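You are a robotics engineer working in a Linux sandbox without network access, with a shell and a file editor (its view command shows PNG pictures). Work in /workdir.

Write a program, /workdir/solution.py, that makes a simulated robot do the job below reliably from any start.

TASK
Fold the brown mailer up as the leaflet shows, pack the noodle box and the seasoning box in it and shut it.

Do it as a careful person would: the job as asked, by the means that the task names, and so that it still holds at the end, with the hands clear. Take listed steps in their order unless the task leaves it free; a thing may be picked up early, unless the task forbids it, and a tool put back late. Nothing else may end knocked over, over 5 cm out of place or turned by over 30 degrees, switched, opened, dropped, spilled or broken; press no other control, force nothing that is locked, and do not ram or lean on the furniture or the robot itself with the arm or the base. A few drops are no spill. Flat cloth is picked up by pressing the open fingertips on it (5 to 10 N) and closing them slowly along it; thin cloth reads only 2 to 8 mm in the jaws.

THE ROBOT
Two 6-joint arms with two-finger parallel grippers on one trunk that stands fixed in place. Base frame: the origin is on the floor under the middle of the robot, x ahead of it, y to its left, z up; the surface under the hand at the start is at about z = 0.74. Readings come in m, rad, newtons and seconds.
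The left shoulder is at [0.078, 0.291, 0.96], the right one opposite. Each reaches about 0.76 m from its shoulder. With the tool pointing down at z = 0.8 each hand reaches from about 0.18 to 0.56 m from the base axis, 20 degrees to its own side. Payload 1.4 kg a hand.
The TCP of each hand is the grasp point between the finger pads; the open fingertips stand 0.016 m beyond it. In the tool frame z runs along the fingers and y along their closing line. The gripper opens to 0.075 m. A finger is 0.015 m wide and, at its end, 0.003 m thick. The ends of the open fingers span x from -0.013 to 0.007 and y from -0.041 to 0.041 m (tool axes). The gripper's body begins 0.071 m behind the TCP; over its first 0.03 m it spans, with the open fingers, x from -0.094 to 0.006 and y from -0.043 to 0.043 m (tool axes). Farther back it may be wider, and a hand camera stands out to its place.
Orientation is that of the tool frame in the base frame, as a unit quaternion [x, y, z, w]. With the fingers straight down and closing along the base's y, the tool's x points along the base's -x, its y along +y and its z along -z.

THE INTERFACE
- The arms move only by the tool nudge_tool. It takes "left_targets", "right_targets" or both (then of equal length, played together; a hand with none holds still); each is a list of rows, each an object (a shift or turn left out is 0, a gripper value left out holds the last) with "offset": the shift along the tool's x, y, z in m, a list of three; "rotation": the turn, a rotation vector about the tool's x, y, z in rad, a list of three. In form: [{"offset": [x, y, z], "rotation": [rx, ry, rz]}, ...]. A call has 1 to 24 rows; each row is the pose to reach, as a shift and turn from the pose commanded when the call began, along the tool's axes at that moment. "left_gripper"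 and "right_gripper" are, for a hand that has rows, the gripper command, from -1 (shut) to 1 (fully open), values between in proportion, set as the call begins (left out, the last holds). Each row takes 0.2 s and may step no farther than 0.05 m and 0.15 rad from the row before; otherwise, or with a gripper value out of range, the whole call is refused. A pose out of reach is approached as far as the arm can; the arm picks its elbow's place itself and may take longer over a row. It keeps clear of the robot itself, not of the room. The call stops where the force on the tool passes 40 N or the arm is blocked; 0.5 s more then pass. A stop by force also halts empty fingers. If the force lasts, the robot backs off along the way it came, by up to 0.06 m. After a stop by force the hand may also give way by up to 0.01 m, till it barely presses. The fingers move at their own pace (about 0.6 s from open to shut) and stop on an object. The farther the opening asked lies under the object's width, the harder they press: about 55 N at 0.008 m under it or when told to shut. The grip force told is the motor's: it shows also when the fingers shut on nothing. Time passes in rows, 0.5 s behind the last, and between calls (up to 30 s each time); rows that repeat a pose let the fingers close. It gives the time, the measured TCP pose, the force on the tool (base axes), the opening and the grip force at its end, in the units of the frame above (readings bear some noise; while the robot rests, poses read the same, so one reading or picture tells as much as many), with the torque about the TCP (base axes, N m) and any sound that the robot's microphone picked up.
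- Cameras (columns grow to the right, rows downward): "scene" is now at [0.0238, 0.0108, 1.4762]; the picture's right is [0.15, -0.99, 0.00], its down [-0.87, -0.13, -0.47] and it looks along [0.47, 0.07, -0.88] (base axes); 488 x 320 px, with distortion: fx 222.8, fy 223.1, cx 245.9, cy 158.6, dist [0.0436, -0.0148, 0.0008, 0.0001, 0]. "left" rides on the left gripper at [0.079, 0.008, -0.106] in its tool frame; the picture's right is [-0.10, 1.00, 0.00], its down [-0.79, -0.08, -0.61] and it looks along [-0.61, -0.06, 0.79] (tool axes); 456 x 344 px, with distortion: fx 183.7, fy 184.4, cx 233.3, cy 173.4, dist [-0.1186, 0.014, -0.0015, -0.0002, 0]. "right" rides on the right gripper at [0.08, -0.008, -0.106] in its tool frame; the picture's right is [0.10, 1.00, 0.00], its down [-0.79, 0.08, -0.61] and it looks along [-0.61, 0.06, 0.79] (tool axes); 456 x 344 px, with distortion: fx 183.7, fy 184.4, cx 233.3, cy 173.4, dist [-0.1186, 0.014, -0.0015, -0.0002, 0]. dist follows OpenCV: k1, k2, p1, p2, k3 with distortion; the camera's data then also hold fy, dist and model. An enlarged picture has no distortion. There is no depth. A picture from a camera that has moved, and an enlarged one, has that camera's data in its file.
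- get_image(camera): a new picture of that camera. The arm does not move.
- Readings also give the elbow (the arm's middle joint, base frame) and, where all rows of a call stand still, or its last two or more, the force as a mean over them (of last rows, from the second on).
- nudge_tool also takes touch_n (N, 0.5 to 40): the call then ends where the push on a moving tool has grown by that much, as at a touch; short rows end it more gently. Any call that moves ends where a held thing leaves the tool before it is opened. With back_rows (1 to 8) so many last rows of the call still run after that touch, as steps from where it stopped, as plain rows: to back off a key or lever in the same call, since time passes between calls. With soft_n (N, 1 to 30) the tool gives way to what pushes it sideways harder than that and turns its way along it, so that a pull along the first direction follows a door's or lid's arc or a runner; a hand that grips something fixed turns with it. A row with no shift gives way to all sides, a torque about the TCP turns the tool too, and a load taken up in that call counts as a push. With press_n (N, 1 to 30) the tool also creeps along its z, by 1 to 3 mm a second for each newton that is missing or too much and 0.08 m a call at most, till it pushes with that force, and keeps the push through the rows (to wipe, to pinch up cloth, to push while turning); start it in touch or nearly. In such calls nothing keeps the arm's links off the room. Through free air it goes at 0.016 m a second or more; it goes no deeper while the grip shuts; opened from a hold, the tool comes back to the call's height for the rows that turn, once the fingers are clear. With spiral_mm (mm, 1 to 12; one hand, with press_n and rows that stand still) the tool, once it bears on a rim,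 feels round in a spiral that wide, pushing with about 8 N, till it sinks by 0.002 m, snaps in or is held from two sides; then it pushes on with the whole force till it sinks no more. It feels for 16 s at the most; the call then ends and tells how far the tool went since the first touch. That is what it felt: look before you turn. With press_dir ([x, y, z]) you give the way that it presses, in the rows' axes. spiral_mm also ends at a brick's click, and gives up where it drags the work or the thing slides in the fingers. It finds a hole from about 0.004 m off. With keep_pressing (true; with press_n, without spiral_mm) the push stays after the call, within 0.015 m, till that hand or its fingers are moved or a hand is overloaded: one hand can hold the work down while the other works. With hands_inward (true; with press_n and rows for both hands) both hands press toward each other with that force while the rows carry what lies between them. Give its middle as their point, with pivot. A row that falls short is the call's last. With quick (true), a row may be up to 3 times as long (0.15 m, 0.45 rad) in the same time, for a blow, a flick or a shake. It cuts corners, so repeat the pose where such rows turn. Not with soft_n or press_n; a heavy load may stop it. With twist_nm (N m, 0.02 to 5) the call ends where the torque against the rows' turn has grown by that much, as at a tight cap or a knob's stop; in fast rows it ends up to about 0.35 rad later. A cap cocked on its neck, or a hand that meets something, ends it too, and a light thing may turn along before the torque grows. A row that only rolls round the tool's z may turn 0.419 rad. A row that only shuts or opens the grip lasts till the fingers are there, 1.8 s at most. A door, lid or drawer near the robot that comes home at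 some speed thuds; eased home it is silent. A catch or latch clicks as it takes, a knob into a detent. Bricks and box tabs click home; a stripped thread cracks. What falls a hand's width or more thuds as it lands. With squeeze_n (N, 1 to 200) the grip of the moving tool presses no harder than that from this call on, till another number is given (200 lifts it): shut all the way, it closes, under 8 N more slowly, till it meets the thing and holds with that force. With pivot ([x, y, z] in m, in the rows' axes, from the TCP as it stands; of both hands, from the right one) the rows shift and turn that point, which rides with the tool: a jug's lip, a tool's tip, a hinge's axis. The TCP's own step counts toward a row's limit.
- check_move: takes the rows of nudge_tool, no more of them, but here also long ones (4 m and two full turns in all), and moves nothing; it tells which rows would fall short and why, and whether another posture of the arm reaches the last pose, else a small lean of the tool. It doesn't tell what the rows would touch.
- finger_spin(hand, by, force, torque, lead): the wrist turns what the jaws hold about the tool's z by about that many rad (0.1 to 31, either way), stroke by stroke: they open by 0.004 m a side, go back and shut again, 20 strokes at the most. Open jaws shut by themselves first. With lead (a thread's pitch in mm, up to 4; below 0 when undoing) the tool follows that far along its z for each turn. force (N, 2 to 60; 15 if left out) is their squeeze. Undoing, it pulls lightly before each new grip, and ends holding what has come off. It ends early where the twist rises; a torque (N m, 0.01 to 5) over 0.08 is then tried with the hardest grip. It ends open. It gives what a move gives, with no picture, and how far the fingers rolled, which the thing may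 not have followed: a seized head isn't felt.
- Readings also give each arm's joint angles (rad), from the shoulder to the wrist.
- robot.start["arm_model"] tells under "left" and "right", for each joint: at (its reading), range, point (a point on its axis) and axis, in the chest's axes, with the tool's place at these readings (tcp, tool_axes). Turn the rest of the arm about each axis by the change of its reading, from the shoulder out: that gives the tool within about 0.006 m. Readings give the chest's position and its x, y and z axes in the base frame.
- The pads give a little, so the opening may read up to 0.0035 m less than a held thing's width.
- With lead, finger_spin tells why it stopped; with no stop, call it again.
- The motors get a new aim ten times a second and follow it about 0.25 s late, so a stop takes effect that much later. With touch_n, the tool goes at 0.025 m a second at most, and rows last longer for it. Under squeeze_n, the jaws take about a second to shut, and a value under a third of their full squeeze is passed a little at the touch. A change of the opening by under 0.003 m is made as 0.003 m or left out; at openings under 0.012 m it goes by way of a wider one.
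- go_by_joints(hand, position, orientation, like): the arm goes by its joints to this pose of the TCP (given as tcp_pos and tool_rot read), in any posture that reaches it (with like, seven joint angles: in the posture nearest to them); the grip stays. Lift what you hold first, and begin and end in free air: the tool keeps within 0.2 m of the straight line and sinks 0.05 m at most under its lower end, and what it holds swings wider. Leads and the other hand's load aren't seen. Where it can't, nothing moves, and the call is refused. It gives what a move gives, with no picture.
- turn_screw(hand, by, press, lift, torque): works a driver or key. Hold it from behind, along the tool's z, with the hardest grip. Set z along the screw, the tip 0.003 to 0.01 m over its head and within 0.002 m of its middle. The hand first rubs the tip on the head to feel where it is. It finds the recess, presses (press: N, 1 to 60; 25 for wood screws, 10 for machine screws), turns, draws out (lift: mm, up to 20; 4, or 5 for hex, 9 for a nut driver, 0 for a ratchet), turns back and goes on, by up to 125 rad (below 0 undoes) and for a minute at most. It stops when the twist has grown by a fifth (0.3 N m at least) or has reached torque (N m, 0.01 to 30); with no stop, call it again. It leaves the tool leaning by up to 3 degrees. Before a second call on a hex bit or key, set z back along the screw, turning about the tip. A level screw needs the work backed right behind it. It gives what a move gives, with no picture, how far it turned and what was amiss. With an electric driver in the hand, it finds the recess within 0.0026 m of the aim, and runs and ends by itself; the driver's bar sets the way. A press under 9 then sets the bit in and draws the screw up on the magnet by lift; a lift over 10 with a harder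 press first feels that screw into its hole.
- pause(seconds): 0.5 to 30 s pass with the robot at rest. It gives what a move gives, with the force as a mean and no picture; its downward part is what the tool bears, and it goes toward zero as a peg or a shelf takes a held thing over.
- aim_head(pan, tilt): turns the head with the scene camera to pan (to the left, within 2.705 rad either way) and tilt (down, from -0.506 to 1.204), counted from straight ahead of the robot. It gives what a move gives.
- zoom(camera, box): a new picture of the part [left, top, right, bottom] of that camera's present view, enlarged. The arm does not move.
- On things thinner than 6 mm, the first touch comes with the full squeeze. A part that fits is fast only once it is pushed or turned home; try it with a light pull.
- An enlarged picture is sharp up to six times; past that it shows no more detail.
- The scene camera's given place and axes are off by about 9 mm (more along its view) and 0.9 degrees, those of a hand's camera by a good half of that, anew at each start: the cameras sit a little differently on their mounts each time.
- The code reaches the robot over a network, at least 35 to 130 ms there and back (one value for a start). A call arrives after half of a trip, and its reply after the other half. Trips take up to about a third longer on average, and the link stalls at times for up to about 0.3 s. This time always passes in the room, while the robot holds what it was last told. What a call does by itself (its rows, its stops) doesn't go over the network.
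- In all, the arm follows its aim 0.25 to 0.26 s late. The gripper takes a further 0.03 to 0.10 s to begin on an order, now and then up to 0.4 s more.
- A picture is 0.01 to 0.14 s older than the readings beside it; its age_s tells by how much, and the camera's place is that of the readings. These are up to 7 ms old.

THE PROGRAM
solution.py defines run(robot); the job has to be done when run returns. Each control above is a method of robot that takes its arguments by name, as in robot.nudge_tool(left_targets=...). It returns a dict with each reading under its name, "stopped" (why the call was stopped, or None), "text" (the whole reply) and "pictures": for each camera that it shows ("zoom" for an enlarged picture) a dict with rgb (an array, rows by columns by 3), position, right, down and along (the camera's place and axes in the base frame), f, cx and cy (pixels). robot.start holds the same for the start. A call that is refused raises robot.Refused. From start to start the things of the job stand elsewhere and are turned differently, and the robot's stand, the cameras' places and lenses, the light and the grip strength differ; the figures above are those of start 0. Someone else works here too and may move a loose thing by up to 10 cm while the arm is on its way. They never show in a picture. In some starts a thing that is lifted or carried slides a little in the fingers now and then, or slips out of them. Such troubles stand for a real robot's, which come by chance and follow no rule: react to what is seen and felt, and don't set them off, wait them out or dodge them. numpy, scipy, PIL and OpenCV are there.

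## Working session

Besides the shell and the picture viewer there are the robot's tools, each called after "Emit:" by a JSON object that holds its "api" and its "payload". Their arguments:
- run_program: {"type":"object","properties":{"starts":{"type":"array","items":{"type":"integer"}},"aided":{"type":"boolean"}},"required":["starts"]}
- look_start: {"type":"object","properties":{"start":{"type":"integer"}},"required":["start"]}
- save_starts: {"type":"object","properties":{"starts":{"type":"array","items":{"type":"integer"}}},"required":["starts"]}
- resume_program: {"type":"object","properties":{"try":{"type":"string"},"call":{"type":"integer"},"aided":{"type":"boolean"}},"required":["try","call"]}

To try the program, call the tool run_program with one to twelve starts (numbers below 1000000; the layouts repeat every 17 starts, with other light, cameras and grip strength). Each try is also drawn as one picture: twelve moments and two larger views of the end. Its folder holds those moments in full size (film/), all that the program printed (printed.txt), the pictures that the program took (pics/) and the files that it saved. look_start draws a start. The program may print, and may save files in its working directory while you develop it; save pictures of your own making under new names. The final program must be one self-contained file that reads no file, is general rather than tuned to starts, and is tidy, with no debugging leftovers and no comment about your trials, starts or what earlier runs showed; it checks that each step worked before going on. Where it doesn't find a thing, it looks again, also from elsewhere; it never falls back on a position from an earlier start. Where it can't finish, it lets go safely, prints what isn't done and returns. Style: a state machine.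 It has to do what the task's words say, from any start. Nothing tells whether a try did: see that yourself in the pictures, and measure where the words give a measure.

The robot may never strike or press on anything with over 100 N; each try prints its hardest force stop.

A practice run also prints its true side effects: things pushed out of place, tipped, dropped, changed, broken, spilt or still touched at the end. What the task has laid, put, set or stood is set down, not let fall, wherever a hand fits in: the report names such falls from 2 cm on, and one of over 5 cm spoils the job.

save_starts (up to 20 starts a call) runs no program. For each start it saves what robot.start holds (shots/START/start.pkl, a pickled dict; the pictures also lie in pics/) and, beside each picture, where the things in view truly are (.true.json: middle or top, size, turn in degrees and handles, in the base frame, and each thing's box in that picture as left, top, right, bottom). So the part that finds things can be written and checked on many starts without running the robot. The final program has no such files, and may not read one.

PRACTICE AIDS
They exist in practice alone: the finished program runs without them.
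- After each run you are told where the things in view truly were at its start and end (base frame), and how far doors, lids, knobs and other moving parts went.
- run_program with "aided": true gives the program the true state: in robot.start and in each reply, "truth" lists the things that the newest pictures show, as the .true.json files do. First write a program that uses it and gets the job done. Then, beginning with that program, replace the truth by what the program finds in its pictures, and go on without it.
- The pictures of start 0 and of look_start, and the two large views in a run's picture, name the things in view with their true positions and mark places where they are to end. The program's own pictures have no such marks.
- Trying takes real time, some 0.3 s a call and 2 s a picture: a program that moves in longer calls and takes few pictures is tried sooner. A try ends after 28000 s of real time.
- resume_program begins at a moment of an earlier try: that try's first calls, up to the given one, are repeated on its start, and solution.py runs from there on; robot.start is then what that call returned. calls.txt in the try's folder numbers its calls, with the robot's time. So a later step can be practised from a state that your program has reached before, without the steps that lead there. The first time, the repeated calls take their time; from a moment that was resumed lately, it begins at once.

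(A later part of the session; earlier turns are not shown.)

```bash
cd /workdir && cat src/a_geom.py src/b_arm.py src/c_model.py
```

```text
"""Folds a roll-end mailer, packs the noodle box and the seasoning box in it and shuts it.

Lengths are in mm, hinge angles in degrees, poses 4 x 4 matrices. A hand's pose is that of the
point between the ends of its fingers. The mailer's frame lies on the table under the middle of
its base, with x along the base, y toward the lid and z up.
"""
import cv2
import numpy as np
from scipy.ndimage import map_coordinates
from scipy.optimize import least_squares
from scipy.spatial import ConvexHull
from scipy.spatial.transform import Rotation

# ---------------------------------------------------------------- geometry

EX, EY, EZ = np.eye(3)
TABLE = 740.0


def vec(*values):
    return np.array(values, float)


def unit(v):
    v = np.asarray(v, float)
    return v / np.linalg.norm(v, axis=-1, keepdims=True)


def sin(degrees):
    return np.sin(np.radians(degrees))


def cos(degrees):
    return np.cos(np.radians(degrees))


def wrap(degrees):
    return (degrees + 180) % 360 - 180


def rotation(w):
    """Matrix of the rotation vector w (rad)."""
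    return cv2.Rodrigues(np.asarray(w, float))[0]


def rotation_vector(R):
    return Rotation.from_matrix(R[:3, :3]).as_rotvec()


def pose(p=(0, 0, 0), R=None):
    T = np.eye(4)
    T[:3, 3] = p
    if R is not None:
        T[:3, :3] = R
    return T


def shift(x=0.0, y=0.0, z=0.0):
    return pose((x, y, z))


def turn(axis, degrees, about=(0, 0, 0)):
    R = rotation(unit(axis) * np.radians(degrees))
    return pose(about - R @ np.asarray(about, float), R)


def placed(x, y, yaw):
    """A frame that lies on the table."""
    return shift(x, y, TABLE) @ turn(EZ, yaw)


def yaw_of(T):
    return np.degrees(np.arctan2(T[1, 0], T[0, 0]))


def inverse(T):
    return pose(-T[:3, :3].T @ T[:3, 3], T[:3, :3].T)


def apply(T, points):
    return np.asarray(points, float) @ T[:3, :3].T + T[:3, 3]


def twist(x):
    return pose(x[:3], rotation(x[3:]))


def untwist(T):
    return np.r_[T[:3, 3], rotation_vector(T)]


def between(A, B, t):
    w = rotation_vector(A[:3, :3].T @ B[:3, :3])
    return pose(A[:3, 3] + t * (B[:3, 3] - A[:3, 3]), A[:3, :3] @ rotation(w * t))


def apart(A, B):
    """Distance (mm) and angle (degrees) between two poses."""
    x = untwist(inverse(A) @ B)
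    return np.linalg.norm(x[:3]), np.degrees(np.linalg.norm(x[3:]))


def hand(at, pointing, camera):
    """Pose of a hand with its fingers along `pointing` and its camera on the side `camera`."""
    z = unit(pointing)
    x = unit(camera - z * np.dot(camera, z))
    return pose(at, np.column_stack([x, np.cross(z, x), z]))


class Trouble(Exception):
    """A step has not gone as it should."""


# ---------------------------------------------------------------- arms

JOINT_LOW = vec(-2.58, -1.535, 0.035, -1.535, 0.035, -2.059)
JOINT_HIGH = vec(3.01, 2.059, 3.054, 1.535, 3.106, 2.059)
JOINT_STIFFNESS = vec(270, 330, 230, 19, 17.5, 14)
JOINT_FLEX = vec(0.0006, 0.0006, 0.0006, 0.009, 0.009, 0.009)
JOINT_FRICTION = vec(0.7, 2.2, 1.6, 0.18, 0.14, 0.14)
UPPER_ARM, FOREARM, WRIST_LINK = 264.0, vec(245, 0, 60), 74.0
WRIST_TO_TIP = vec(44, 0, 182.3)
TIP_TO_TCP = shift(z=-16)
FINGERS_DOWN = np.diag([-1.0, 1.0, -1.0])
FULL_WIDTH = 75.0
WORK_CENTRE = shift(370, 0, 780)


def about_x(a):
    c, s = np.cos(a), np.sin(a)
    return np.array([[1, 0, 0], [0, c, -s], [0, s, c]])


def about_y(a):
    c, s = np.cos(a), np.sin(a)
    return np.array([[c, 0, s], [0, 1, 0], [-s, 0, c]])


def about_z(a):
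    c, s = np.cos(a), np.sin(a)
    return np.array([[c, -s, 0], [s, c, 0], [0, 0, 1]])


class Arm:
    """Kinematics of one arm, as its motors read and as it truly stands.

    `errors` holds the offsets of the six joints, of the arm's base and of the hand's camera.
    """

    def __init__(self, name):
        self.name = name
        self.side = 1.0 if name == "left" else -1.0
        self.base = vec(60, 300 * self.side, 960)
        self.errors = np.zeros(18)
        self.joints = self.aimed = self.force = self.width = self.mount = self.ends = None

    def links(self, q):
        """Frames of the upper arm, the forearm, the wrist link and the hand."""
        s = self.side
        swing = about_z(-s * q[0])
        upper = pose(self.base + 20 * swing[:, 0], swing @ about_y(q[1]))
        fore = pose(apply(upper, UPPER_ARM * EZ), swing @ about_y(q[1] + q[2] - np.pi / 2))
        wrist = pose(apply(fore, FOREARM), swing @ about_y(q[1] + q[2] + q[3] - np.pi))
        R = wrist[:3, :3] @ about_x(s * (q[4] - np.pi / 2)) @ about_z(s * q[5]) @ FINGERS_DOWN
        return upper, fore, wrist, pose(apply(wrist, -WRIST_LINK * EZ) + R @ WRIST_TO_TIP, R)

    def forward(self, q):
        return self.links(q)[3]

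    def backward(self, T):
        """Joint angles for a pose, and by how much the arm could stretch further (mm)."""
        s, R = self.side, T[:3, :3]
        w = T[:3, 3] - R @ WRIST_TO_TIP - self.base
        azimuth = np.arctan2(w[1], w[0])
        M = about_z(-azimuth) @ R @ FINGERS_DOWN
        pitch = np.arctan2(M[0, 2], M[2, 2])
        lean = np.arcsin(np.clip(-M[1, 2], -1, 1))
        roll = np.arctan2(M[1, 0], M[1, 1])
        x = np.hypot(w[0], w[1]) - 20 + WRIST_LINK * np.sin(pitch)
        z = w[2] + WRIST_LINK * np.cos(pitch)
        a, b, d = UPPER_ARM, np.hypot(FOREARM[0], FOREARM[2]), np.hypot(x, z)
        bend = np.arccos(np.clip((d * d - a * a - b * b) / (2 * a * b), -1, 1))
        q1 = np.arctan2(x, z) - np.arctan2(b * np.sin(bend), a + b * np.cos(bend))
        q2 = bend + np.arctan2(FOREARM[2], FOREARM[0])
        q3 = (pitch - q1 - q2) % (2 * np.pi) - np.pi
        return vec(-s * azimuth, q1, q2, q3, s * lean + np.pi / 2, s * roll), a + b - d

    def base_error(self, errors=None):
        errors = self.errors if errors is None else errors
        return WORK_CENTRE @ twist(errors[6:12]) @ inverse(WORK_CENTRE)

    def true_pose(self, q, errors=None):
        errors = self.errors if errors is None else errors
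        return self.base_error(errors) @ self.forward(q + errors[:6])

    def camera_pose(self, q, errors=None):
        errors = self.errors if errors is None else errors
        return self.true_pose(q, errors) @ self.mount @ twist(errors[12:])

    def solve(self, T):
        """Joint readings at which the hand truly has the pose T, and their margin (rad)."""
        q, spare = self.backward(inverse(self.base_error()) @ T)
        q = q - self.errors[:6]
        return q, min((q - JOINT_LOW).min(), (JOINT_HIGH - q).min(), spare / 100)

    def margin(self, poses):
        return min(self.solve(T)[1] for T in poses)

    def levers(self, q):
        """The torque (N m) on each joint for each newton at the fingers' end."""
        here = self.true_pose(q)[:3, 3]
        return np.array([self.true_pose(q + d)[:3, 3] - here for d in 1e-3 * np.eye(6)])

    def pushing(self, T, force):
        """The pose to command so that the soft arm stands at T while it pushes with this force (N)."""
        q = self.solve(T)[0]
        return self.true_pose(q + self.levers(q) @ force * (1 / JOINT_STIFFNESS + JOINT_FLEX))

    @property
    def push(self):
        """The force with which the fingers' end pushes, as told by how far the joints give."""
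        torques = JOINT_STIFFNESS * (self.aimed - self.joints) / JOINT_FRICTION
        return np.linalg.lstsq(self.levers(self.joints) / JOINT_FRICTION[:, None], torques, rcond=None)[0]

    @property
    def pose(self):
        return self.true_pose(self.joints - JOINT_FLEX * JOINT_STIFFNESS * (self.aimed - self.joints))

    @property
    def aim(self):
        return self.true_pose(self.aimed)


class Rig:
    """The robot's controls, in true poses."""

    def __init__(self, robot):
        self.robot = robot
        self.left, self.right = self.arms = Arm("left"), Arm("right")
        self.heard = ""
        self.read(robot.start)
        for arm in self.arms:
            arm.aimed = arm.joints

    def other(self, arm):
        return self.right if arm is self.left else self.left

    def read(self, reply):
        for arm in self.arms:
            R = Rotation.from_quat(reply[arm.name + "_tool_rot"]).as_matrix()
            tcp = pose(1000 * np.asarray(reply[arm.name + "_tcp_pos"]), R)
            arm.joints = arm.backward(tcp @ inverse(TIP_TO_TCP))[0]
            arm.force = np.asarray(reply[arm.name + "_contact_force"], float)
            arm.width = 1000 * reply[arm.name + "_gripper_width"]
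        self.heard = reply["text"]
        return reply

    def play(self, tracks, widths=None, **options):
        """Runs rows of joint angles ({arm: rows}); tells whether they ran to their end."""
        count = max(len(rows) for rows in tracks.values())
        for first in range(0, count, 24):
            call, ends = dict(options), {}
            for arm, rows in tracks.items():
                rows = (rows + rows[-1:] * count)[first:min(first + 24, count)]
                origin = inverse(arm.forward(arm.aimed) @ TIP_TO_TCP)
                steps = [untwist(origin @ arm.forward(q) @ TIP_TO_TCP) for q in rows]
                call[arm.name + "_targets"] = [
                    {"offset": (x[:3] / 1000).tolist(), "rotation": x[3:].tolist()} for x in steps]
                if widths and arm in widths:
                    call[arm.name + "_gripper"] = float(np.clip(2 * widths[arm] / FULL_WIDTH - 1, -1, 1))
                ends[arm] = rows[-1]
            reply = self.read(self.robot.nudge_tool(**call))
            cut = bool(reply["stopped"]) or "short by" in reply["text"]
            for arm in tracks:
                arm.aimed = arm.joints if cut else ends[arm]
            if cut:
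                return False
        return True

    def rows(self, ways, step=40.0, swing=7.5):
        """Joint rows along straight lines through the poses in {arm: poses}, played together."""
        count = max(len(way) for way in ways.values())
        ways = {arm: [arm.aim] + (list(way) + [way[-1]] * count)[:count] for arm, way in ways.items()}
        tracks = {arm: [] for arm in ways}
        for i in range(count):
            gaps = np.array([apart(way[i], way[i + 1]) for way in ways.values()])
            n = max(1, int(np.ceil((gaps / (step, swing)).max())))
            for arm, way in ways.items():
                for k in range(1, n + 1):
                    q, margin = arm.solve(between(way[i], way[i + 1], k / n))
                    if margin < 0:
                        raise Trouble("a pose lies out of the %s arm's reach" % arm.name)
                    tracks[arm].append(q)
        return tracks

    def move(self, ways, widths=None, step=40.0, swing=7.5, rest=0, **options):
        tracks = self.rows(ways, step, swing)
        return self.play({arm: rows + rows[-1:] * rest for arm, rows in tracks.items()}, widths, **options)

    def sweep(self, goals, widths=None, rest=0):
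        """Goes through the joint angles in {arm: list of angles} on straight lines of the joints."""
        tracks = {}
        for arm, way in goals.items():
            rows = [arm.aimed]
            for goal in way:
                start, n = rows[-1], 1
                while True:
                    line = [start + (goal - start) * k / n for k in range(n + 1)]
                    poses = [arm.forward(q) for q in line]
                    worst = (np.array([apart(A, B) for A, B in zip(poses, poses[1:])]) / (44, 8)).max()
                    if worst <= 1:
                        break
                    n = max(n + 1, int(n * worst))
                rows += line[1:]
            tracks[arm] = rows[1:] + rows[-1:] * rest
        return self.play(tracks, widths)

    def grip(self, widths, rows=3, **options):
        return self.play({arm: [arm.aimed] * rows for arm in widths}, widths, **options)


# ---------------------------------------------------------------- the mailer

CARD = 3.0
WALL_Y, SIDE_X, EAR_X, WING_X = 59.0, 98.0, 95.0, 87.3
TOP_X, INNER_X, LID_Y, FLAP_Y = 161.4, 168.2, 122.0, 237.0


class Panel:
    """A flat part of the blank: its outline and the crease by which it hangs on its parent."""

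    def __init__(self, parent, pivot, outward, outline, holes=()):
        self.parent = parent
        self.pivot = vec(*pivot, CARD / 2)
        self.outward = vec(*outward, 0)
        self.axis = np.cross(self.outward, EZ)
        outline = np.array(outline, float)
        if cv2.contourArea(outline.astype(np.float32), True) < 0:
            outline = outline[::-1]
        self.outline = outline
        hull = cv2.convexHull(outline.astype(np.float32))[:, 0].astype(float)
        along = unit(np.roll(hull, -1, 0) - hull)
        self.sides = np.column_stack([along[:, 1], -along[:, 0]])
        self.limits = (self.sides * hull).sum(1)
        self.points, self.normals = self.sample(outline)
        self.holes = [self.sample(np.array(hole, float)) for hole in holes]

    @staticmethod
    def sample(outline, spacing=5.0):
        """Points along the straight edges of an outline, with their outward normals."""
        points, normals = [], []
        for a, b in zip(outline, np.roll(outline, -1, 0)):
            length = np.linalg.norm(b - a)
            if length > 9:
                t = (b - a) / length
                for u in np.linspace(2.5, length - 2.5, max(2, int(length / spacing))):
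                    points.append((*(a + t * u), CARD / 2))
                    normals.append((t[1], -t[0], 0))
        return np.array(points), np.array(normals)

    def outside(self, points):
        """How far points of the blank's plane lie outside the panel (below 0: inside)."""
        return (points[..., :2] @ self.sides.T - self.limits).max(-1)


def mirrored(half):
    return half + [(-x, y) for x, y in half[::-1]]


def make_panels():
    panels = {
        "base": Panel(None, (0, 0), (0, 1), mirrored([(SIDE_X, -WALL_Y), (SIDE_X, WALL_Y)])),
        "front": Panel("base", (0, -WALL_Y), (0, -1), mirrored(
            [(5, -112.5), (9.5, -117), (10.4, -121), (EAR_X, -121), (EAR_X, -WALL_Y)])),
        "back": Panel("base", (0, WALL_Y), (0, 1), mirrored([(EAR_X, WALL_Y), (EAR_X, LID_Y)])),
        "lid": Panel("back", (0, LID_Y), (0, 1), mirrored([(WING_X, LID_Y), (WING_X, FLAP_Y)])),
        "flap": Panel("lid", (0, FLAP_Y), (0, 1), mirrored(
            [(82.3, FLAP_Y), (82.4, 271.3), (78.4, 284.4), (69.8, 291.2), (60, 293.6)])),
    }
    ear = [(EAR_X, 62.2), (145.2, 62.2), (149.3, 66.2), (149.3, 103.7), (124.8, 117.4), (EAR_X, 119.7)]
    inner = [(INNER_X, 55.9), (228, 52.8), (228, 40.5), (231, 39), (231, 23.5), (228, 22)]
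    sided = {
        "front ear": ("front", EAR_X, [(x, -y) for x, y in ear]),
        "back ear": ("back", EAR_X, ear),
        "outer": ("base", SIDE_X, [(SIDE_X, -59.7), (TOP_X, -59.7), (TOP_X, 59.7), (SIDE_X, 59.7)]),
        "top": ("outer", TOP_X, [(TOP_X, -56.2), (INNER_X, -55.9), (INNER_X, 55.9), (TOP_X, 56.2)]),
        "inner": ("top", INNER_X, inner + [(x, -y) for x, y in inner[::-1]]),
        "wing": ("lid", WING_X, [(WING_X, 124.5), (102, 129), (115, 138), (128.5, 153.5), (140.7, 173.6),
                                 (140.9, 210.5), (WING_X, 229.9)]),
    }
    for s in (1, -1):
        for name, (parent, x, outline) in sided.items():
            parent = (parent, s) if parent in sided else parent
            panels[name, s] = Panel(parent, (s * x, 0), (s, 0), [(s * x, y) for x, y in outline])
    return panels


PANELS = make_panels()
NAMES = list(PANELS)
HINGES = NAMES[1:]


def hangs_on(name, hinge):
    return name is not None and (name == hinge or hangs_on(PANELS[name].parent, hinge))


class Mailer:
    """Where the mailer lies and how far each crease is folded."""

    def __init__(self, frame, angles=None):
        self.frame = frame
        self.angles = dict(angles or dict.fromkeys(HINGES, 0.0))

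    def changed(self, angles=None, frame=None):
        return Mailer(self.frame if frame is None else frame, {**self.angles, **(angles or {})})

    def frames(self):
        """For each panel, the pose that takes points of the flat blank to where they are."""
        frames = {"base": self.frame}
        for name in HINGES:
            panel = PANELS[name]
            frames[name] = frames[panel.parent] @ turn(panel.axis, self.angles[name], panel.pivot)
        return frames

    def corners(self):
        frames = self.frames()
        return np.vstack([apply(frames[n], np.insert(p.outline, 2, CARD / 2, 1)) for n, p in PANELS.items()])


def cast(frames, eye, points):
    """For rays from the eye through points: the first panel hit (-1: none) and how far along."""
    nearest, hit = np.full(len(points), np.inf), np.full(len(points), -1)
    for i, (name, panel) in enumerate(PANELS.items()):
        back = inverse(frames[name])
        origin = apply(back, eye)
        rays = apply(back, points) - origin
        t = (CARD / 2 - origin[2]) / np.where(abs(rays[:, 2]) < 1e-6, 1e-6, rays[:, 2])
        closer = (t > 0) & (t < nearest) & (panel.outside(origin + rays * t[:, None]) < 0.3)
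        nearest[closer], hit[closer] = t[closer], i
    return hit, nearest
```

```bash
cd /workdir && cat src/d_body.py src/e_vision.py src/f_calib.py
```

```text
# ---------------------------------------------------------------- the robot's shape

class Solid:
    """A convex body, with points on its skin."""

    def __init__(self, corners):
        self.corners = np.array(corners, float)
        hull = ConvexHull(self.corners)
        self.planes = np.unique(hull.equations.round(3), axis=0)
        self.centre = (self.corners.min(0) + self.corners.max(0)) / 2
        self.radius = np.linalg.norm(self.corners - self.centre, axis=1).max()
        shares = np.array([(i, j, 3 - i - j) for i in range(4) for j in range(4 - i)]) / 3
        skin = (shares @ self.corners[hull.simplices]).reshape(-1, 3)
        self.skin = np.unique(skin.round(1), axis=0)

    def distance(self, T, points):
        """A lower bound of the distance of points from the body at the pose T."""
        local = (points - T[:3, 3]) @ T[:3, :3]
        far = np.linalg.norm(local - self.centre, axis=1) - self.radius
        near = far < 40
        if near.any():
            far[near] = (local[near] @ self.planes[:, :3].T + self.planes[:, 3]).max(1)
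        return far.min()


def block(xs, ys, zs):
    return [(x, y, z) for x in xs for y in ys for z in zs]


def drum(a, b, radius):
    a, b = vec(*a), vec(*b)
    ring = np.linalg.svd((b - a)[None])[2][1:]
    return [end + radius * vec(cos(t), sin(t)) @ ring for end in (a, b) for t in np.arange(22.5, 360, 45)]


def finger(s):
    end, waist = block((-9, 6), (0, 3 * s), (0,)), block((-33, 6), (0, 6 * s), (-25,))
    return Solid(end + waist), Solid(waist + block((-94, 6), (0, 27 * s), (-83,)))


FINGERS = {s: finger(s) for s in (1, -1)}
HAND_PARTS = [Solid(block((-94, 6), (-46, 46), (-117, -85))),
              Solid(drum((-44, 0, -117), (-44, 0, -205), 32)),
              Solid(block((63, 97), (-22, 22), (-139, -105)) + block((0,), (-8, 8), (-125, -100)))]
WRIST_PARTS = [Solid(block((20, 85), (-32, 32), (-106, -20))), Solid(drum((0, -38, 0), (0, 38, 0), 36))]
FOREARM_PART = Solid(drum((0, 0, 45), (245, 0, 60), 44))
UPPER_PART = Solid(drum((0, 0, 0), (0, 0, 290), 52))


def hand_solids(T, width):
    fingers = [(part, T @ shift(y=s * width / 2)) for s in FINGERS for part in FINGERS[s]]
    return fingers + [(part, T) for part in HAND_PARTS]


def arm_solids(arm, q, width):
    """The arm's parts and their poses: the fingers first, the upper arm last."""
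    upper, fore, wrist, tip = (arm.base_error() @ T for T in arm.links(q + arm.errors[:6]))
    return (hand_solids(tip, width) + [(part, wrist) for part in WRIST_PARTS]
            + [(FOREARM_PART, fore), (UPPER_PART, upper)])


TRUNK = [Solid(block((-200, 155), (-420, 420), (865, 895))), Solid(drum((-20, 0, 890), (-20, 0, 1500), 60))]


def card_points(panel, spacing=9.0):
    low, high = panel.outline.min(0), panel.outline.max(0)
    inside = np.array([(x, y) for x in np.arange(low[0] + 4, high[0], spacing)
                       for y in np.arange(low[1] + 4, high[1], spacing)])
    flat = np.vstack([inside[panel.outside(inside) < 0], panel.outline, panel.points[:, :2]])
    return np.insert(flat, 2, CARD / 2, 1)


CARD_POINTS = {name: card_points(panel) for name, panel in PANELS.items()}


def mailer_points(mailer, but=()):
    frames = mailer.frames()
    return np.vstack([apply(frames[n], CARD_POINTS[n]) for n in NAMES if n not in but])


class Room:
    """What an arm has to keep clear of: the table, the leaflet, the trunk and loose points."""

    def __init__(self, points, far_limit, other_solids=()):
        self.far_limit = far_limit
        self.points = np.vstack([np.zeros((1, 3))] + list(points))
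        self.other = list(other_solids)
        self.other_skin = np.vstack([np.zeros((1, 3))] + [apply(T, solid.skin) for solid, T in self.other])

    def gap(self, solids):
        """The least distance between these solids and the room; the robot's own parts count as nearer."""
        skin = np.vstack([apply(T, solid.skin) for solid, T in solids])
        gaps = [skin[:, 2].min() - TABLE, self.far_limit - skin[:, 0].max()]
        gaps += [solid.distance(T, self.points) for solid, T in solids]
        gaps += [solid.distance(T, self.other_skin) - 5 for solid, T in solids]
        gaps += [solid.distance(T, skin) - 5 for solid, T in self.other]
        free = np.vstack([apply(T, solid.corners) for solid, T in solids if solid is not UPPER_PART])
        return min(gaps + [part.distance(np.eye(4), free) for part in TRUNK])


def plan_way(arm, start, goal, width, room, keep=18.0):
    """Joint angles to pass on a free way from start to goal, or None."""
    def gap(q):
        return room.gap(arm_solids(arm, q, width))

    def reach(a, b):
        return float(abs(b - a) @ (500, 550, 450, 280, 200, 110))

    ends = [(q, gap(q)) for q in (start, goal)]

    def free(a, b):
        t = 0.0
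        while t < 1:
            q = a + (b - a) * t
            spare = gap(q) - min([keep] + [g - 2 + 0.12 * reach(q, end) for end, g in ends])
            if spare < 0:
                return False
            t += max(15, 1.5 * spare) / max(reach(a, b), 1)
        return True

    def lifted(q, by):
        T = arm.true_pose(q)
        for share in (0.0, 0.15, 0.3):
            moved, margin = arm.solve(pose(by + share * (arm.base - T[:3, 3]) * (1, 1, 0)) @ T)
            if margin > 0.03:
                return moved
        return q

    ways = [[]]
    for height in (50, 110, 190, 270):
        a, b = lifted(start, height * EZ), lifted(goal, height * EZ)
        ways += [[a], [b], [a, b]]
    chance = np.random.default_rng(0)
    for k in range(150):
        a, b = (lifted(q, chance.uniform((-90, -130, 0), (50, 130, 220))) for q in (start, goal))
        middle = np.clip((a + b) / 2 + chance.normal(0, 0.35, 6), JOINT_LOW + 0.05, JOINT_HIGH - 0.05)
        ways.append([a, middle, b] if k % 2 and arm.solve(arm.true_pose(middle))[1] > 0.05 else [a, b])
    for way in ways:
        stops = [start] + way + [goal]
        if all(free(a, b) for a, b in zip(stops, stops[1:])):
            return stops[1:]
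    return None


# ---------------------------------------------------------------- pictures

def reported_pose(data):
    return pose(1000 * np.asarray(data["position"]),
                Rotation.from_matrix(np.column_stack([data[k] for k in ("right", "down", "along")])).as_matrix())


class Picture:
    """A picture, the true pose of its camera and the pixels that the robot itself covers."""

    def __init__(self, data, eye, solids=()):
        self.rgb, self.eye = np.asarray(data["rgb"]), eye
        self.focus = vec(data["f"], data.get("fy", data["f"]))
        self.centre = vec(data["cx"], data["cy"])
        self.lens = np.asarray(data.get("dist", np.zeros(5)), float)
        self.size = vec(*self.rgb.shape[1::-1])
        self.colour = np.log(cv2.GaussianBlur(self.rgb.astype(np.float32), (0, 0), 0.7) + 4)
        self.tint = self.colour[..., 0] - self.colour[..., 2]
        self.light = self.colour.mean(2)
        self.covered = np.zeros(self.tint.shape, np.uint8)
        for solid, T in solids:
            local = apply(inverse(eye) @ T, solid.skin)
            local = local[np.linalg.norm(local, axis=1) < 2.3 * local[:, 2]]
            if len(local) > 2 and solid.distance(T, eye[None, :3, 3]) > 10:
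                hull = cv2.convexHull(self.project(apply(eye, local))[0].round().astype(np.int32))
                cv2.fillConvexPoly(self.covered, hull, 1)

    def project(self, points):
        """Pixels of points, and which of them lie in the picture."""
        local = apply(inverse(self.eye), np.atleast_2d(points))
        x, y = (local[:, :2] / np.maximum(local[:, 2:], 1e-3)).clip(-2.1, 2.1).T
        k1, k2, p1, p2, k3 = self.lens
        r = x * x + y * y
        g = 1 + r * (k1 + r * (k2 + r * k3))
        bent = np.column_stack([x * g + 2 * p1 * x * y + p2 * (r + 2 * x * x),
                                y * g + 2 * p2 * x * y + p1 * (r + 2 * y * y)])
        pixels = self.centre + self.focus * bent
        return pixels, (r < 4) & (local[:, 2] > 15) & ((pixels > 3) & (pixels < self.size - 4)).all(1)

    def rays(self, pixels):
        matrix = np.array([[self.focus[0], 0, self.centre[0]], [0, self.focus[1], self.centre[1]], [0, 0, 1]])
        flat = cv2.undistortPointsIter(np.asarray(pixels, float).reshape(-1, 1, 2), matrix, self.lens, None, None,
                                       (cv2.TERM_CRITERIA_COUNT, 20, 0))[:, 0]
        return unit(np.insert(flat, 2, 1, 1)) @ self.eye[:3, :3].T

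    def on_level(self, pixels, height):
        rays = self.rays(pixels)
        return self.eye[:3, 3] + rays * ((height - self.eye[2, 3]) / rays[:, 2:])

    @staticmethod
    def values(layer, pixels):
        return map_coordinates(layer, [pixels[..., 1], pixels[..., 0]], order=1, mode="nearest")


class Edges:
    """The mailer's edges that a picture should show."""

    def __init__(self, mailer, picture):
        frames, eye = mailer.frames(), picture.eye[:3, 3]
        owner = np.concatenate([np.full(len(p.points), i) for i, p in enumerate(PANELS.values())])
        points = np.vstack([apply(frames[n], p.points) for n, p in PANELS.items()])
        outward = np.vstack([p.normals @ frames[n][:3, :3].T for n, p in PANELS.items()])
        faces = np.array([frames[n][:3, 2] for n in NAMES])
        pixels, shown = picture.project(points)
        shown[shown] = picture.values(picture.covered, pixels[shown]) == 0
        owner, points, outward = owner[shown], points[shown], outward[shown]
        face, view = faces[owner], unit(points - eye)
        across = np.cross(np.cross(face, outward), view)
        steep = np.linalg.norm(across, axis=1) > 0.25
        across = unit(across + 1e-9) * np.where((across * outward).sum(1) < 0, -1, 1)[:, None]
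        in_front = cast(frames, eye, points)[1] > 1 - 5 / np.linalg.norm(points - eye, axis=1)
        behind = cast(frames, eye, points + 3.5 * across)[0]
        self.rim = behind < 0
        folded = abs((faces[behind] * face).sum(1)) < cos(25)
        keep = steep & in_front & (self.rim | folded)
        points = points + face * np.tanh(4 * (face * across).sum(1))[:, None]
        self.owner, self.points, self.rim, across = owner[keep], points[keep], self.rim[keep], across[keep]
        self.pixels = picture.project(self.points)[0]
        along = picture.project(self.points + np.cross(across, view[keep]))[0] - self.pixels
        self.normals = unit(along[:, ::-1] * (1, -1) + 1e-9)
        slopes = np.stack([picture.project(self.points + axis)[0] - self.pixels for axis in np.eye(3)], 1)
        self.slopes = (slopes * self.normals[:, None]).sum(2)
        flip = np.where((self.slopes * across).sum(1) < 0, -1, 1)[:, None]
        self.normals, self.slopes = self.normals * flip, self.slopes * flip
        self.picture, self.frames = picture, frames

    def jacobian(self, hinges):
        """How far each edge moves outward (px) with the mailer's twist and with its hinges (rad)."""
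        base = self.frames["base"]
        columns = [self.slopes @ base[:3, :3], np.cross(self.points - base[:3, 3], self.slopes) @ base[:3, :3]]
        for hinge in hinges:
            panel, T = PANELS[hinge], self.frames[hinge]
            moves = np.array([hangs_on(name, hinge) for name in NAMES])[self.owner]
            lever = np.cross(self.points - apply(T, panel.pivot), self.slopes) @ (T[:3, :3] @ panel.axis)
            columns.append((lever * moves)[:, None])
        return np.hstack(columns)

    def search(self, reach):
        """The offset (px) of the picture's best edge within reach of each, and whether there is one."""
        span = np.ceil(reach.max(initial=1))
        steps = np.arange(-span - 2.5, span + 2.6, 0.5)
        pixels = self.pixels[:, None] + self.normals[:, None] * steps[:, None]
        tint, light = (self.picture.values(layer, pixels) for layer in (self.picture.tint, self.picture.light))
        tint, light = ((v[:, :-8] + v[:, 2:-6] - v[:, 6:-2] - v[:, 8:]) / 2 for v in (tint, light))
        steps = steps[4:-4]
        strength = np.where(self.rim[:, None], tint * (light < 0.3) / 0.22, abs(light) * (abs(tint) < 0.25) / 0.12)
        best = (strength * (1 - 0.4 * (steps / reach[:, None]) ** 2).clip(0) * (abs(steps) <= reach[:, None])).argmax(1)
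        best = best.clip(1, len(steps) - 2)
        a, b, c = (strength[np.arange(len(best)), best + k] for k in (-1, 0, 1))
        offset = steps[best] + 0.25 * ((c - a) / np.maximum(2 * b - a - c, 1e-6)).clip(-2, 2)
        return offset, (b > 1) & (np.minimum(a, c) > 0.4)


class Fit:
    """The mailer that agrees best with pictures, starting from a guess and its uncertainty.

    `spread` is that of the mailer's twist (mm, degrees), `loose` that of the hinges to be fitted.
    """

    def __init__(self, guess, pictures, spread, loose=None):
        loose = loose or {}
        hinges = list(loose)
        sigma = np.r_[spread[:3], np.radians(spread[3:]), np.radians([loose[h] for h in hinges])]
        x = np.zeros(len(sigma))
        for share in (2.5, 1.8, 1.2, 0.8, 0.5, 0.3, 0.15, 0.0, 0.0):
            mailer = self.moved(guess, hinges, x)
            rows, offsets, scales, weights, owners, rims, found = [], [], [], [], [], [], []
            for picture in pictures:
                edges = Edges(mailer, picture)
                J = edges.jacobian(hinges)
                grain = np.maximum(1.0, 0.9 * np.linalg.norm(edges.slopes, axis=1))
                reach = np.minimum(2.5 * grain + share * np.linalg.norm(J * sigma, axis=1), 60)
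                offset, seen = edges.search(reach)
                for store, value in ((rows, J / grain[:, None]), (offsets, offset / grain), (found, seen),
                                     (scales, reach / grain / 4), (weights, np.where(edges.rim, 1, 0.3)),
                                     (owners, edges.owner), (rims, edges.rim)):
                    store.append(value)
            J, offset, scale, weight, owner, rim, seen = map(
                np.concatenate, (rows, offsets, scales, weights, owners, rims, found))
            step = np.zeros(len(x))
            for k in range(6):
                miss = (offset - J @ step) / (scale * (2 if k < 2 else 1))
                w = seen * weight / (1 + miss ** 2) / (1 + 4 * scale ** 2)
                self.information = (J.T * w) @ J
                step = np.linalg.solve(self.information + np.diag(sigma ** -2), J.T @ (w * offset) - x / sigma ** 2)
            x = x + step
        self.mailer = self.moved(guess, hinges, x)
        agrees = seen & (abs(offset - J @ step) < 1.3)
        self.count = int((agrees & rim).sum())
        self.share = self.count / max(rim.sum(), 1)
        self.score = self.count + 0.3 * (agrees & ~rim).sum() - 0.5 * (rim & ~agrees).sum()
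        self.agreeing = {n: int(agrees[owner == i].sum()) for i, n in enumerate(NAMES)}
        left = np.sqrt(np.diag(np.linalg.inv(self.information + np.diag(sigma ** -2))))
        self.doubt = dict(zip(hinges, np.degrees(left[6:])))

    @staticmethod
    def moved(guess, hinges, x):
        angles = {h: guess.angles[h] + d for h, d in zip(hinges, np.degrees(x[6:]))}
        return guess.changed(angles, guess.frame @ twist(x[:6]))


# ---------------------------------------------------------------- calibration

ARM_SPREAD = np.r_[np.radians([1.5, 1.5, 1.5, 4, 4, 4]), [8] * 3, np.radians([0.6] * 3), [5] * 3, np.radians([0.5] * 3)]
FINGER_ENDS = vec((3.6, 40, -2), (3.6, -40, -2))
HEAD_SPREAD = np.r_[[9] * 3, np.radians([0.9] * 3)]


class Sighting:
    """The flat blank as one picture shows it. `source` is an arm's joints or the head's pose."""

    def __init__(self, arm, source, picture, fit, session):
        self.arm, self.source, self.session = arm, source, session
        self.seen = inverse(fit.mailer.frame) @ picture.eye
        noise = np.linalg.inv(fit.information[:6, :6] + np.diag(np.r_[[1e-4] * 3, [1.0] * 3]))
        if arm:
            noise += np.diag(np.r_[[0.5] * 3, [0.002] * 3] ** 2)
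        self.weight = np.linalg.cholesky(np.linalg.inv(noise)).T


def finger_ends(arm, pictures):
    """Directions (x/z, y/z) in which the hand's camera sees the ends of its open fingers."""
    lens = pictures[0]
    red = np.percentile([p.rgb[..., 0] for p in pictures], 60, axis=0).astype(np.float32)
    ends = []
    for pixel in lens.project(apply(lens.eye @ inverse(arm.mount), FINGER_ENDS))[0]:
        u, v = pixel.round().astype(int) - 24
        patch = cv2.resize(red[v:v + 48, u:u + 48], None, fx=4, fy=4, interpolation=cv2.INTER_CUBIC)
        dark = patch < (np.percentile(patch, 3) + np.median(patch[:96])) / 2
        _, labels, stats, _ = cv2.connectedComponentsWithStats(dark.astype(np.uint8))
        rows, columns = np.nonzero(labels == 1 + stats[1:, cv2.CC_STAT_AREA].argmax())
        end = rows < rows.min() + 16
        ray = lens.rays(vec(u, v) + (vec(columns[end].mean(), rows[end].mean()) - 1.5) / 4)[0] @ lens.eye[:3, :3]
        ends.append(ray[:2] / ray[2])
    return np.array(ends)


def calibrate(arms, head_error, sightings, frames):
    """Fits the arms' errors, the head camera's error and the blank's places to the sightings."""
    spread = np.r_[ARM_SPREAD, ARM_SPREAD, HEAD_SPREAD]

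    def misses(x):
        found = [x[:42] / spread]
        for arm, errors in zip(arms, (x[:18], x[18:36])):
            ends = apply(inverse(arm.mount @ twist(errors[12:])), FINGER_ENDS)
            if arm.ends is not None:
                found.append(np.arcsinh((ends[:, :2] / ends[:, 2:] - arm.ends).ravel() / 0.004) * 3)
        for s in sightings:
            if s.arm:
                eye = s.arm.camera_pose(s.source, x[:18] if s.arm is arms[0] else x[18:36])
            else:
                eye = s.source @ twist(x[36:42])
            miss = s.weight @ untwist(s.seen @ inverse(eye) @ placed(*x[42 + 3 * s.session:][:3]))
            found.append(miss / (1 + miss @ miss / 100) ** 0.35)
        return np.concatenate(found)

    start = np.r_[arms[0].errors, arms[1].errors, head_error, np.ravel([(*T[:2, 3], yaw_of(T)) for T in frames])]
    x = least_squares(misses, start, x_scale=np.r_[spread, [5, 5, 1] * len(frames)], ftol=1e-4, max_nfev=25).x
    arms[0].errors, arms[1].errors = x[:18], x[18:36]
    return x[36:42], [placed(*v) for v in x[42:].reshape(-1, 3)], misses(x)[42:]
```

```bash
cd /workdir && cat src/g_survey.py src/h_work.py
```

```text
# ---------------------------------------------------------------- finding things

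class TopView:
    """A picture laid flat on the table's level: rows along x, columns along y."""

    PITCH = 5.0
    CORNER = vec(0, -900)

    def __init__(self, picture):
        rows, columns = np.mgrid[0:210, 0:360]
        self.x, self.y = self.CORNER[0] + self.PITCH * rows, self.CORNER[1] + self.PITCH * columns
        pixels, shown = picture.project(np.column_stack([self.x.ravel(), self.y.ravel(), np.full(rows.size, TABLE)]))
        pixels = pixels.reshape(*rows.shape, 2)
        self.shown = shown.reshape(rows.shape) & (picture.values(picture.covered, pixels) == 0)
        colour = np.dstack([picture.values(picture.colour[..., k], pixels) for k in range(3)])
        middle = colour[self.shown & (abs(self.x - 500) < 140) & (abs(self.y) < 480)]
        tints = middle[:, 0] - middle[:, 2]
        self.table_colour = np.median(middle[abs(tints - np.percentile(tints, 30)) < 0.08], axis=0)
        self.colour = colour - self.table_colour
        self.tint = self.colour[..., 0] - self.colour[..., 2]

    def likely_places(self, mailer, eye, count=4):
        """Frames at which the outline of this mailer best matches the brown in the view."""
        brown = (((self.tint - 0.3) / 0.25).clip(-1, 1) * self.shown).astype(np.float32)
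        half, found = 64, []
        padded = cv2.copyMakeBorder(brown, *[half] * 4, cv2.BORDER_CONSTANT, value=0)
        for yaw in range(0, 360, 5):
            shape = np.zeros((2 * half + 1,) * 2, np.uint8)
            centre = vec(400, 0, TABLE)
            for name, T in mailer.changed(frame=placed(400, 0, yaw)).frames().items():
                corners = apply(T, np.insert(PANELS[name].outline, 2, 0, 1))
                cast_down = eye + (corners - eye) * ((TABLE - eye[2]) / (corners[:, 2:] - eye[2]))
                cv2.fillPoly(shape, [((cast_down - centre)[:, 1::-1] / self.PITCH + half).round().astype(np.int32)], 1)
            ring = cv2.dilate(shape, np.ones((11, 11), np.uint8)) - shape
            score = cv2.matchTemplate(padded, (shape / shape.sum() - ring / ring.sum()).astype(np.float32), cv2.TM_CCORR)
            score[(abs(self.x - 450) > 280) | (abs(self.y) > 450)] = -9
            best = np.unravel_index(score.argmax(), score.shape)
            found.append((score[best], self.x[best], self.y[best], yaw))
        places = []
        for _, x, y, yaw in sorted(found, reverse=True):
            if all(abs(wrap(yaw - other[2])) > 12 for other in places):
                places.append((x, y, yaw))
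        return [placed(*p) for p in places[:count]]

    def table_bounds(self, mailer):
        """The table's near edge, its right and left ends, and the line at which the leaflet begins."""
        flat = apply(inverse(mailer.frame), np.dstack([self.x, self.y, np.full(self.x.shape, TABLE)]))
        blank = np.min([panel.outside(flat) for panel in PANELS.values()], axis=0) < 25
        known = self.shown & ~blank
        bare = self.colour.mean(2) - 2 * abs(self.tint)

        def brink(places, where, axis):
            """The first of these rows or columns at which the table falls away."""
            profile = np.ma.median(np.ma.masked_array(bare, ~where), axis=axis)[places]
            drops = np.flatnonzero((profile[:-4] - profile[4:]).filled(0) > 0.22)
            return places[drops[0] + 2] if len(drops) else places[-1]

        middle = known & (abs(self.y) < 450)
        near = self.x[brink(np.arange(78, 32, -1), middle, 1), 0]
        band = known & (self.x > near + 30) & (self.x < near + 400)
        right, left = (self.y[0, brink(180 + s * np.arange(90, 150), band, 0)] for s in (-1, 1))
        printed = (self.tint > 0.3) & middle & (self.x > near + 380)
        printed = cv2.erode(printed.astype(np.uint8), np.ones((5, 5), np.uint8)) > 0
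        return near, right, left, min(self.x[printed].min(initial=1100) - 55, near + 530)


BOX_SIZES = {"noodle box": vec(130, 54, 22), "seasoning box": vec(80, 48, 18)}


class Box:
    """One of the two boxes; its frame lies under its middle, with x along its length."""

    def __init__(self, name, frame):
        self.name, self.frame = name, frame

    @property
    def size(self):
        return BOX_SIZES[self.name]

    def points(self, counts=(9, 5, 2)):
        spans = [np.linspace(*ends, n) for ends, n in zip(((-0.5, 0.5), (-0.5, 0.5), (0, 1)), counts)]
        return apply(self.frame, np.array(block(*spans)) * self.size)


def find_box(name, picture, white, level=TABLE, near=None):
    """The box as it lies on this level, known by its colour, or None. `white` is the table's colour."""
    red, green, blue = np.moveaxis(picture.colour - white, 2, 0)
    if name == "noodle box":
        mask = (blue - red > 0.45) & (blue - green > 0.15)
    else:
        mask = (green - red > 0.25) & (green - blue > 0.1)
    size = BOX_SIZES[name]
    contours = cv2.findContours(cv2.morphologyEx(mask.astype(np.uint8), cv2.MORPH_CLOSE, np.ones((3, 3), np.uint8)),
                                cv2.RETR_EXTERNAL, cv2.CHAIN_APPROX_NONE)[0]
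    pixels = [c[:, 0].astype(float) for c in contours if len(c) >= 8]
    spots = [picture.on_level(p, level + size[2] / 2)[:, :2] for p in pixels]
    directions = np.array([(cos(a), sin(a)) for a in range(0, 360, 10)])
    best = 4.5, None
    for spot in spots:
        middle = (spot.min(0) + spot.max(0)) / 2
        if not (100 < middle[0] < 850 and abs(middle[1]) < 800) or (near is not None and np.linalg.norm(middle - near[:2]) > 160):
            continue
        parts = [i for i, other in enumerate(spots) if np.linalg.norm(other - middle, axis=1).max() < 0.75 * size[0]]
        if not parts:
            continue
        (x, y), sides, yaw = cv2.minAreaRect(np.vstack([spots[i] for i in parts]).astype(np.float32))
        extent = (np.vstack([pixels[i] for i in parts]) @ directions.T).max(0) + 1.1
        scale = np.linalg.norm(picture.eye[:3, 3] - (x, y, level)) / picture.focus[0]

        def misses(v):
            corners = Box(name, shift(z=level - TABLE) @ placed(*v)).points((2, 2, 2))
            return scale * ((picture.project(corners)[0] @ directions.T).max(0) - extent)

        fit = least_squares(misses, (x, y, yaw + 90 * (sides[0] < sides[1])), loss="soft_l1", f_scale=2)
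        miss = np.median(abs(fit.fun)) / max(1.0, 0.5 * scale)
        if miss < best[0]:
            best = miss, Box(name, shift(z=level - TABLE) @ placed(*fit.x))
    return best[1]


# ---------------------------------------------------------------- looking and getting about

VIEW_TURNS = [(-15, 0, 0), (10, 30, 70), (-45, -35, -60), (-40, 35, -75), (8, -30, -80), (-45, -30, 85),
              (-55, 20, 30), (5, -40, 25), (-10, 42, -20)]
LYING = vec(4, 4, 0.2, 0.05, 0.05, 2)


class Worker(Rig):
    """The robot with what it knows of the table, the mailer and the boxes."""

    def __init__(self, robot):
        super().__init__(robot)
        for arm in self.arms:
            arm.mount = inverse(arm.forward(arm.joints)) @ reported_pose(robot.start["pictures"][arm.name])
        self.head_error = np.zeros(6)
        self.head = None
        self.mailer = None
        self.boxes = {}
        self.near_edge, self.right_end, self.left_end, self.far_limit = 330.0, -500.0, 500.0, 640.0
        self.white = None
        self.sightings, self.places = [], []

    def solids(self):
        return [s for arm in self.arms for s in arm_solids(arm, arm.joints, arm.width)]

    def room(self, arm, but=()):
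        other = self.other(arm)
        points = [mailer_points(self.mailer, but)] if self.mailer else []
        points += [box.points() for name, box in self.boxes.items() if name not in but]
        return Room(points, self.far_limit, arm_solids(other, other.joints, other.width))

    def travel(self, arm, goal, width=None, rest=0, keep=18.0):
        """Takes a hand through free air to a pose, or to joint angles."""
        if goal.ndim == 2:
            goal, margin = arm.solve(goal)
            if margin < 0:
                raise Trouble("a pose lies out of the %s arm's reach" % arm.name)
        widest = arm.width if width is None else max(width, arm.width)
        way = plan_way(arm, arm.aimed, goal, widest, self.room(arm), keep)
        if way is None:
            raise Trouble("the %s arm finds no free way" % arm.name)
        if not self.sweep({arm: way}, None if width is None else {arm: width}, rest):
            raise Trouble("the %s arm was stopped on its way" % arm.name)

    def park(self, *arms):
        for arm in arms or self.arms:
            goal = vec(-1.2, 0.2, 1.55, 1.25, np.pi / 2, 0)
            if abs(arm.aimed - goal).max() > 0.05:
                self.travel(arm, goal)

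    def scene(self, points=None, border=12):
        """A picture from the head, enlarged to these points if there are any."""
        if points is None or self.head is None:
            data = self.robot.get_image(camera="scene")["pictures"]["scene"]
            self.head = {**data, "rgb": data["rgb"] * 0}
        if points is not None:
            whole = Picture(self.head, reported_pose(self.head) @ twist(self.head_error))
            pixels = whole.project(points)[0]
            low, high = pixels.min(0) - border, pixels.max(0) + border
            half = np.minimum(max(((high - low) / whole.size).max(), 1 / 6), 1) * whole.size / 2
            middle = np.clip((low + high) / 2, half, whole.size - half)
            box = [int(round(v)) for v in np.r_[middle - half, middle + half]]
            data = self.robot.zoom(camera="scene", box=box)["pictures"]["zoom"]
        picture = Picture(data, reported_pose(data) @ twist(self.head_error), self.solids())
        picture.reported = reported_pose(data)
        return picture

    def hand_picture(self, arm):
        data = self.robot.get_image(camera=arm.name)["pictures"][arm.name]
        return Picture(data, arm.camera_pose(arm.joints), self.solids())

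    def search_mailer(self, shape):
        """Finds the mailer, folded like `shape`, anywhere on the table."""
        picture = self.scene()
        fits = [Fit(shape.changed(frame=T), [picture], vec(10, 10, 0.2, 0.05, 0.05, 4))
                for T in TopView(picture).likely_places(shape, picture.eye[:3, 3])]
        best = max(fits, key=lambda fit: fit.score)
        if best.share < 0.45:
            raise Trouble("the mailer is not to be seen")
        self.mailer = best.mailer

    def survey(self):
        view = TopView(self.scene())
        self.white = view.table_colour
        self.near_edge, self.right_end, self.left_end, self.far_limit = view.table_bounds(self.mailer)

    def look_at_mailer(self, loose=None, arms=(), spread=LYING):
        """Fits the mailer's place and its loose hinges anew; finds it again if it has been moved."""
        for attempt in range(3):
            pictures = [self.scene(self.mailer.corners())] + [self.hand_picture(arm) for arm in arms]
            fit = Fit(self.mailer, pictures, spread, loose)
            if fit.share < 0.6:
                fit = max(fit, Fit(self.mailer, pictures, spread * 4, loose), key=lambda f: f.score)
            if fit.share > 0.55 and fit.count > 40:
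                T = fit.mailer.frame
                self.mailer = fit.mailer.changed(frame=placed(*T[:2, 3], yaw_of(T)))
                return fit
            if attempt:
                break
            self.search_mailer(self.mailer)
        raise Trouble("the mailer does not look as it should")

    def look_at_box(self, name):
        """Finds a box on the table: where it was last seen, else anywhere."""
        last = self.boxes[name].frame[:3, 3] if name in self.boxes else None
        spots = [(x, y, TABLE) for y in (480, -480, 0) for x in (self.near_edge + 230,)]
        if name == "seasoning box":
            spots = spots[1:] + spots[:1]
        for spot, half in [(last, 110)] * (last is not None) + [(spot, 270) for spot in spots]:
            box = find_box(name, self.scene(spot + half * vec((-1, -1, 0), (-1, 1, 0), (1, -1, 0), (1, 1, 0))), self.white)
            if box and half > 110:
                box = find_box(name, self.scene(box.points()), self.white) or box
            if box:
                self.boxes[name] = box
                return box
        raise Trouble("the %s is not to be seen" % name)

    def view_pose(self, arm, turns, chance):
        """Joint angles at which the hand is turned about so and its camera shows much of the blank."""
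        room, best = self.room(arm), (70, None)
        eye = Picture(self.robot.start["pictures"][arm.name], np.eye(4))
        outline = np.vstack([PANELS[n].outline for n in NAMES])
        outline = apply(self.mailer.frame, np.insert(outline, 2, 0, 1))
        for k in range(60):
            at = apply(self.mailer.frame, (*chance.uniform((-130, -70), (130, 180)), chance.uniform(60, 140)))
            pitch, lean, roll = np.radians(turns) * (1 - k / 150)
            azimuth = np.arctan2(*(at - arm.base)[1::-1])
            R = about_z(azimuth) @ about_y(pitch) @ about_x(arm.side * lean) @ about_z(arm.side * roll) @ FINGERS_DOWN
            q, margin = arm.solve(pose(at, R))
            if margin > 0.1:
                eye.eye = arm.camera_pose(q)
                pixels, shown = eye.project(outline)
                count = 100 * (shown & (pixels[:, 1] < 150 + 0.5 * abs(pixels[:, 0] - eye.centre[0]))).mean()
                count = 70 + count - 0.3 * k
                if count > best[0] and room.gap(arm_solids(arm, q, FULL_WIDTH)) > 35:
                    best = count, q
        return best[1]

    def learn_errors(self, views):
        """Looks at the flat blank with all cameras and fits the robot's hidden errors to it."""
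        session, chance = len(self.places), np.random.default_rng(len(self.places))
        picture = self.scene(self.mailer.corners())
        fit = Fit(self.mailer, [picture], vec(8, 8, 8, 1, 1, 2))
        self.sightings.append(Sighting(None, picture.reported, picture, fit, session))
        self.places.append(self.mailer.frame)
        for arm in self.arms:
            known = sum(s.arm is arm for s in self.sightings) >= 3
            goals = [q for q in (self.view_pose(arm, t, chance) for t in VIEW_TURNS[:views]) if q is not None]
            pictures = []
            while goals:
                goal = goals.pop(int(np.argmin([abs(q - arm.aimed).max() for q in goals])))
                self.travel(arm, goal, FULL_WIDTH, rest=2, keep=30)
                picture = self.hand_picture(arm)
                fit = Fit(self.mailer, [picture], vec(5, 5, 5, 1, 1, 1) * (1 if known else 4))
                pictures.append(picture)
                if fit.count > 60 and fit.share > 0.55:
                    self.sightings.append(Sighting(arm, arm.joints, picture, fit, session))
            if len(pictures) >= 3:
                arm.ends = finger_ends(arm, pictures)
            self.park(arm)
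        self.head_error, self.places, misses = calibrate(self.arms, self.head_error, self.sightings, self.places)
        self.mailer = Mailer(self.places[-1])
        return misses
```

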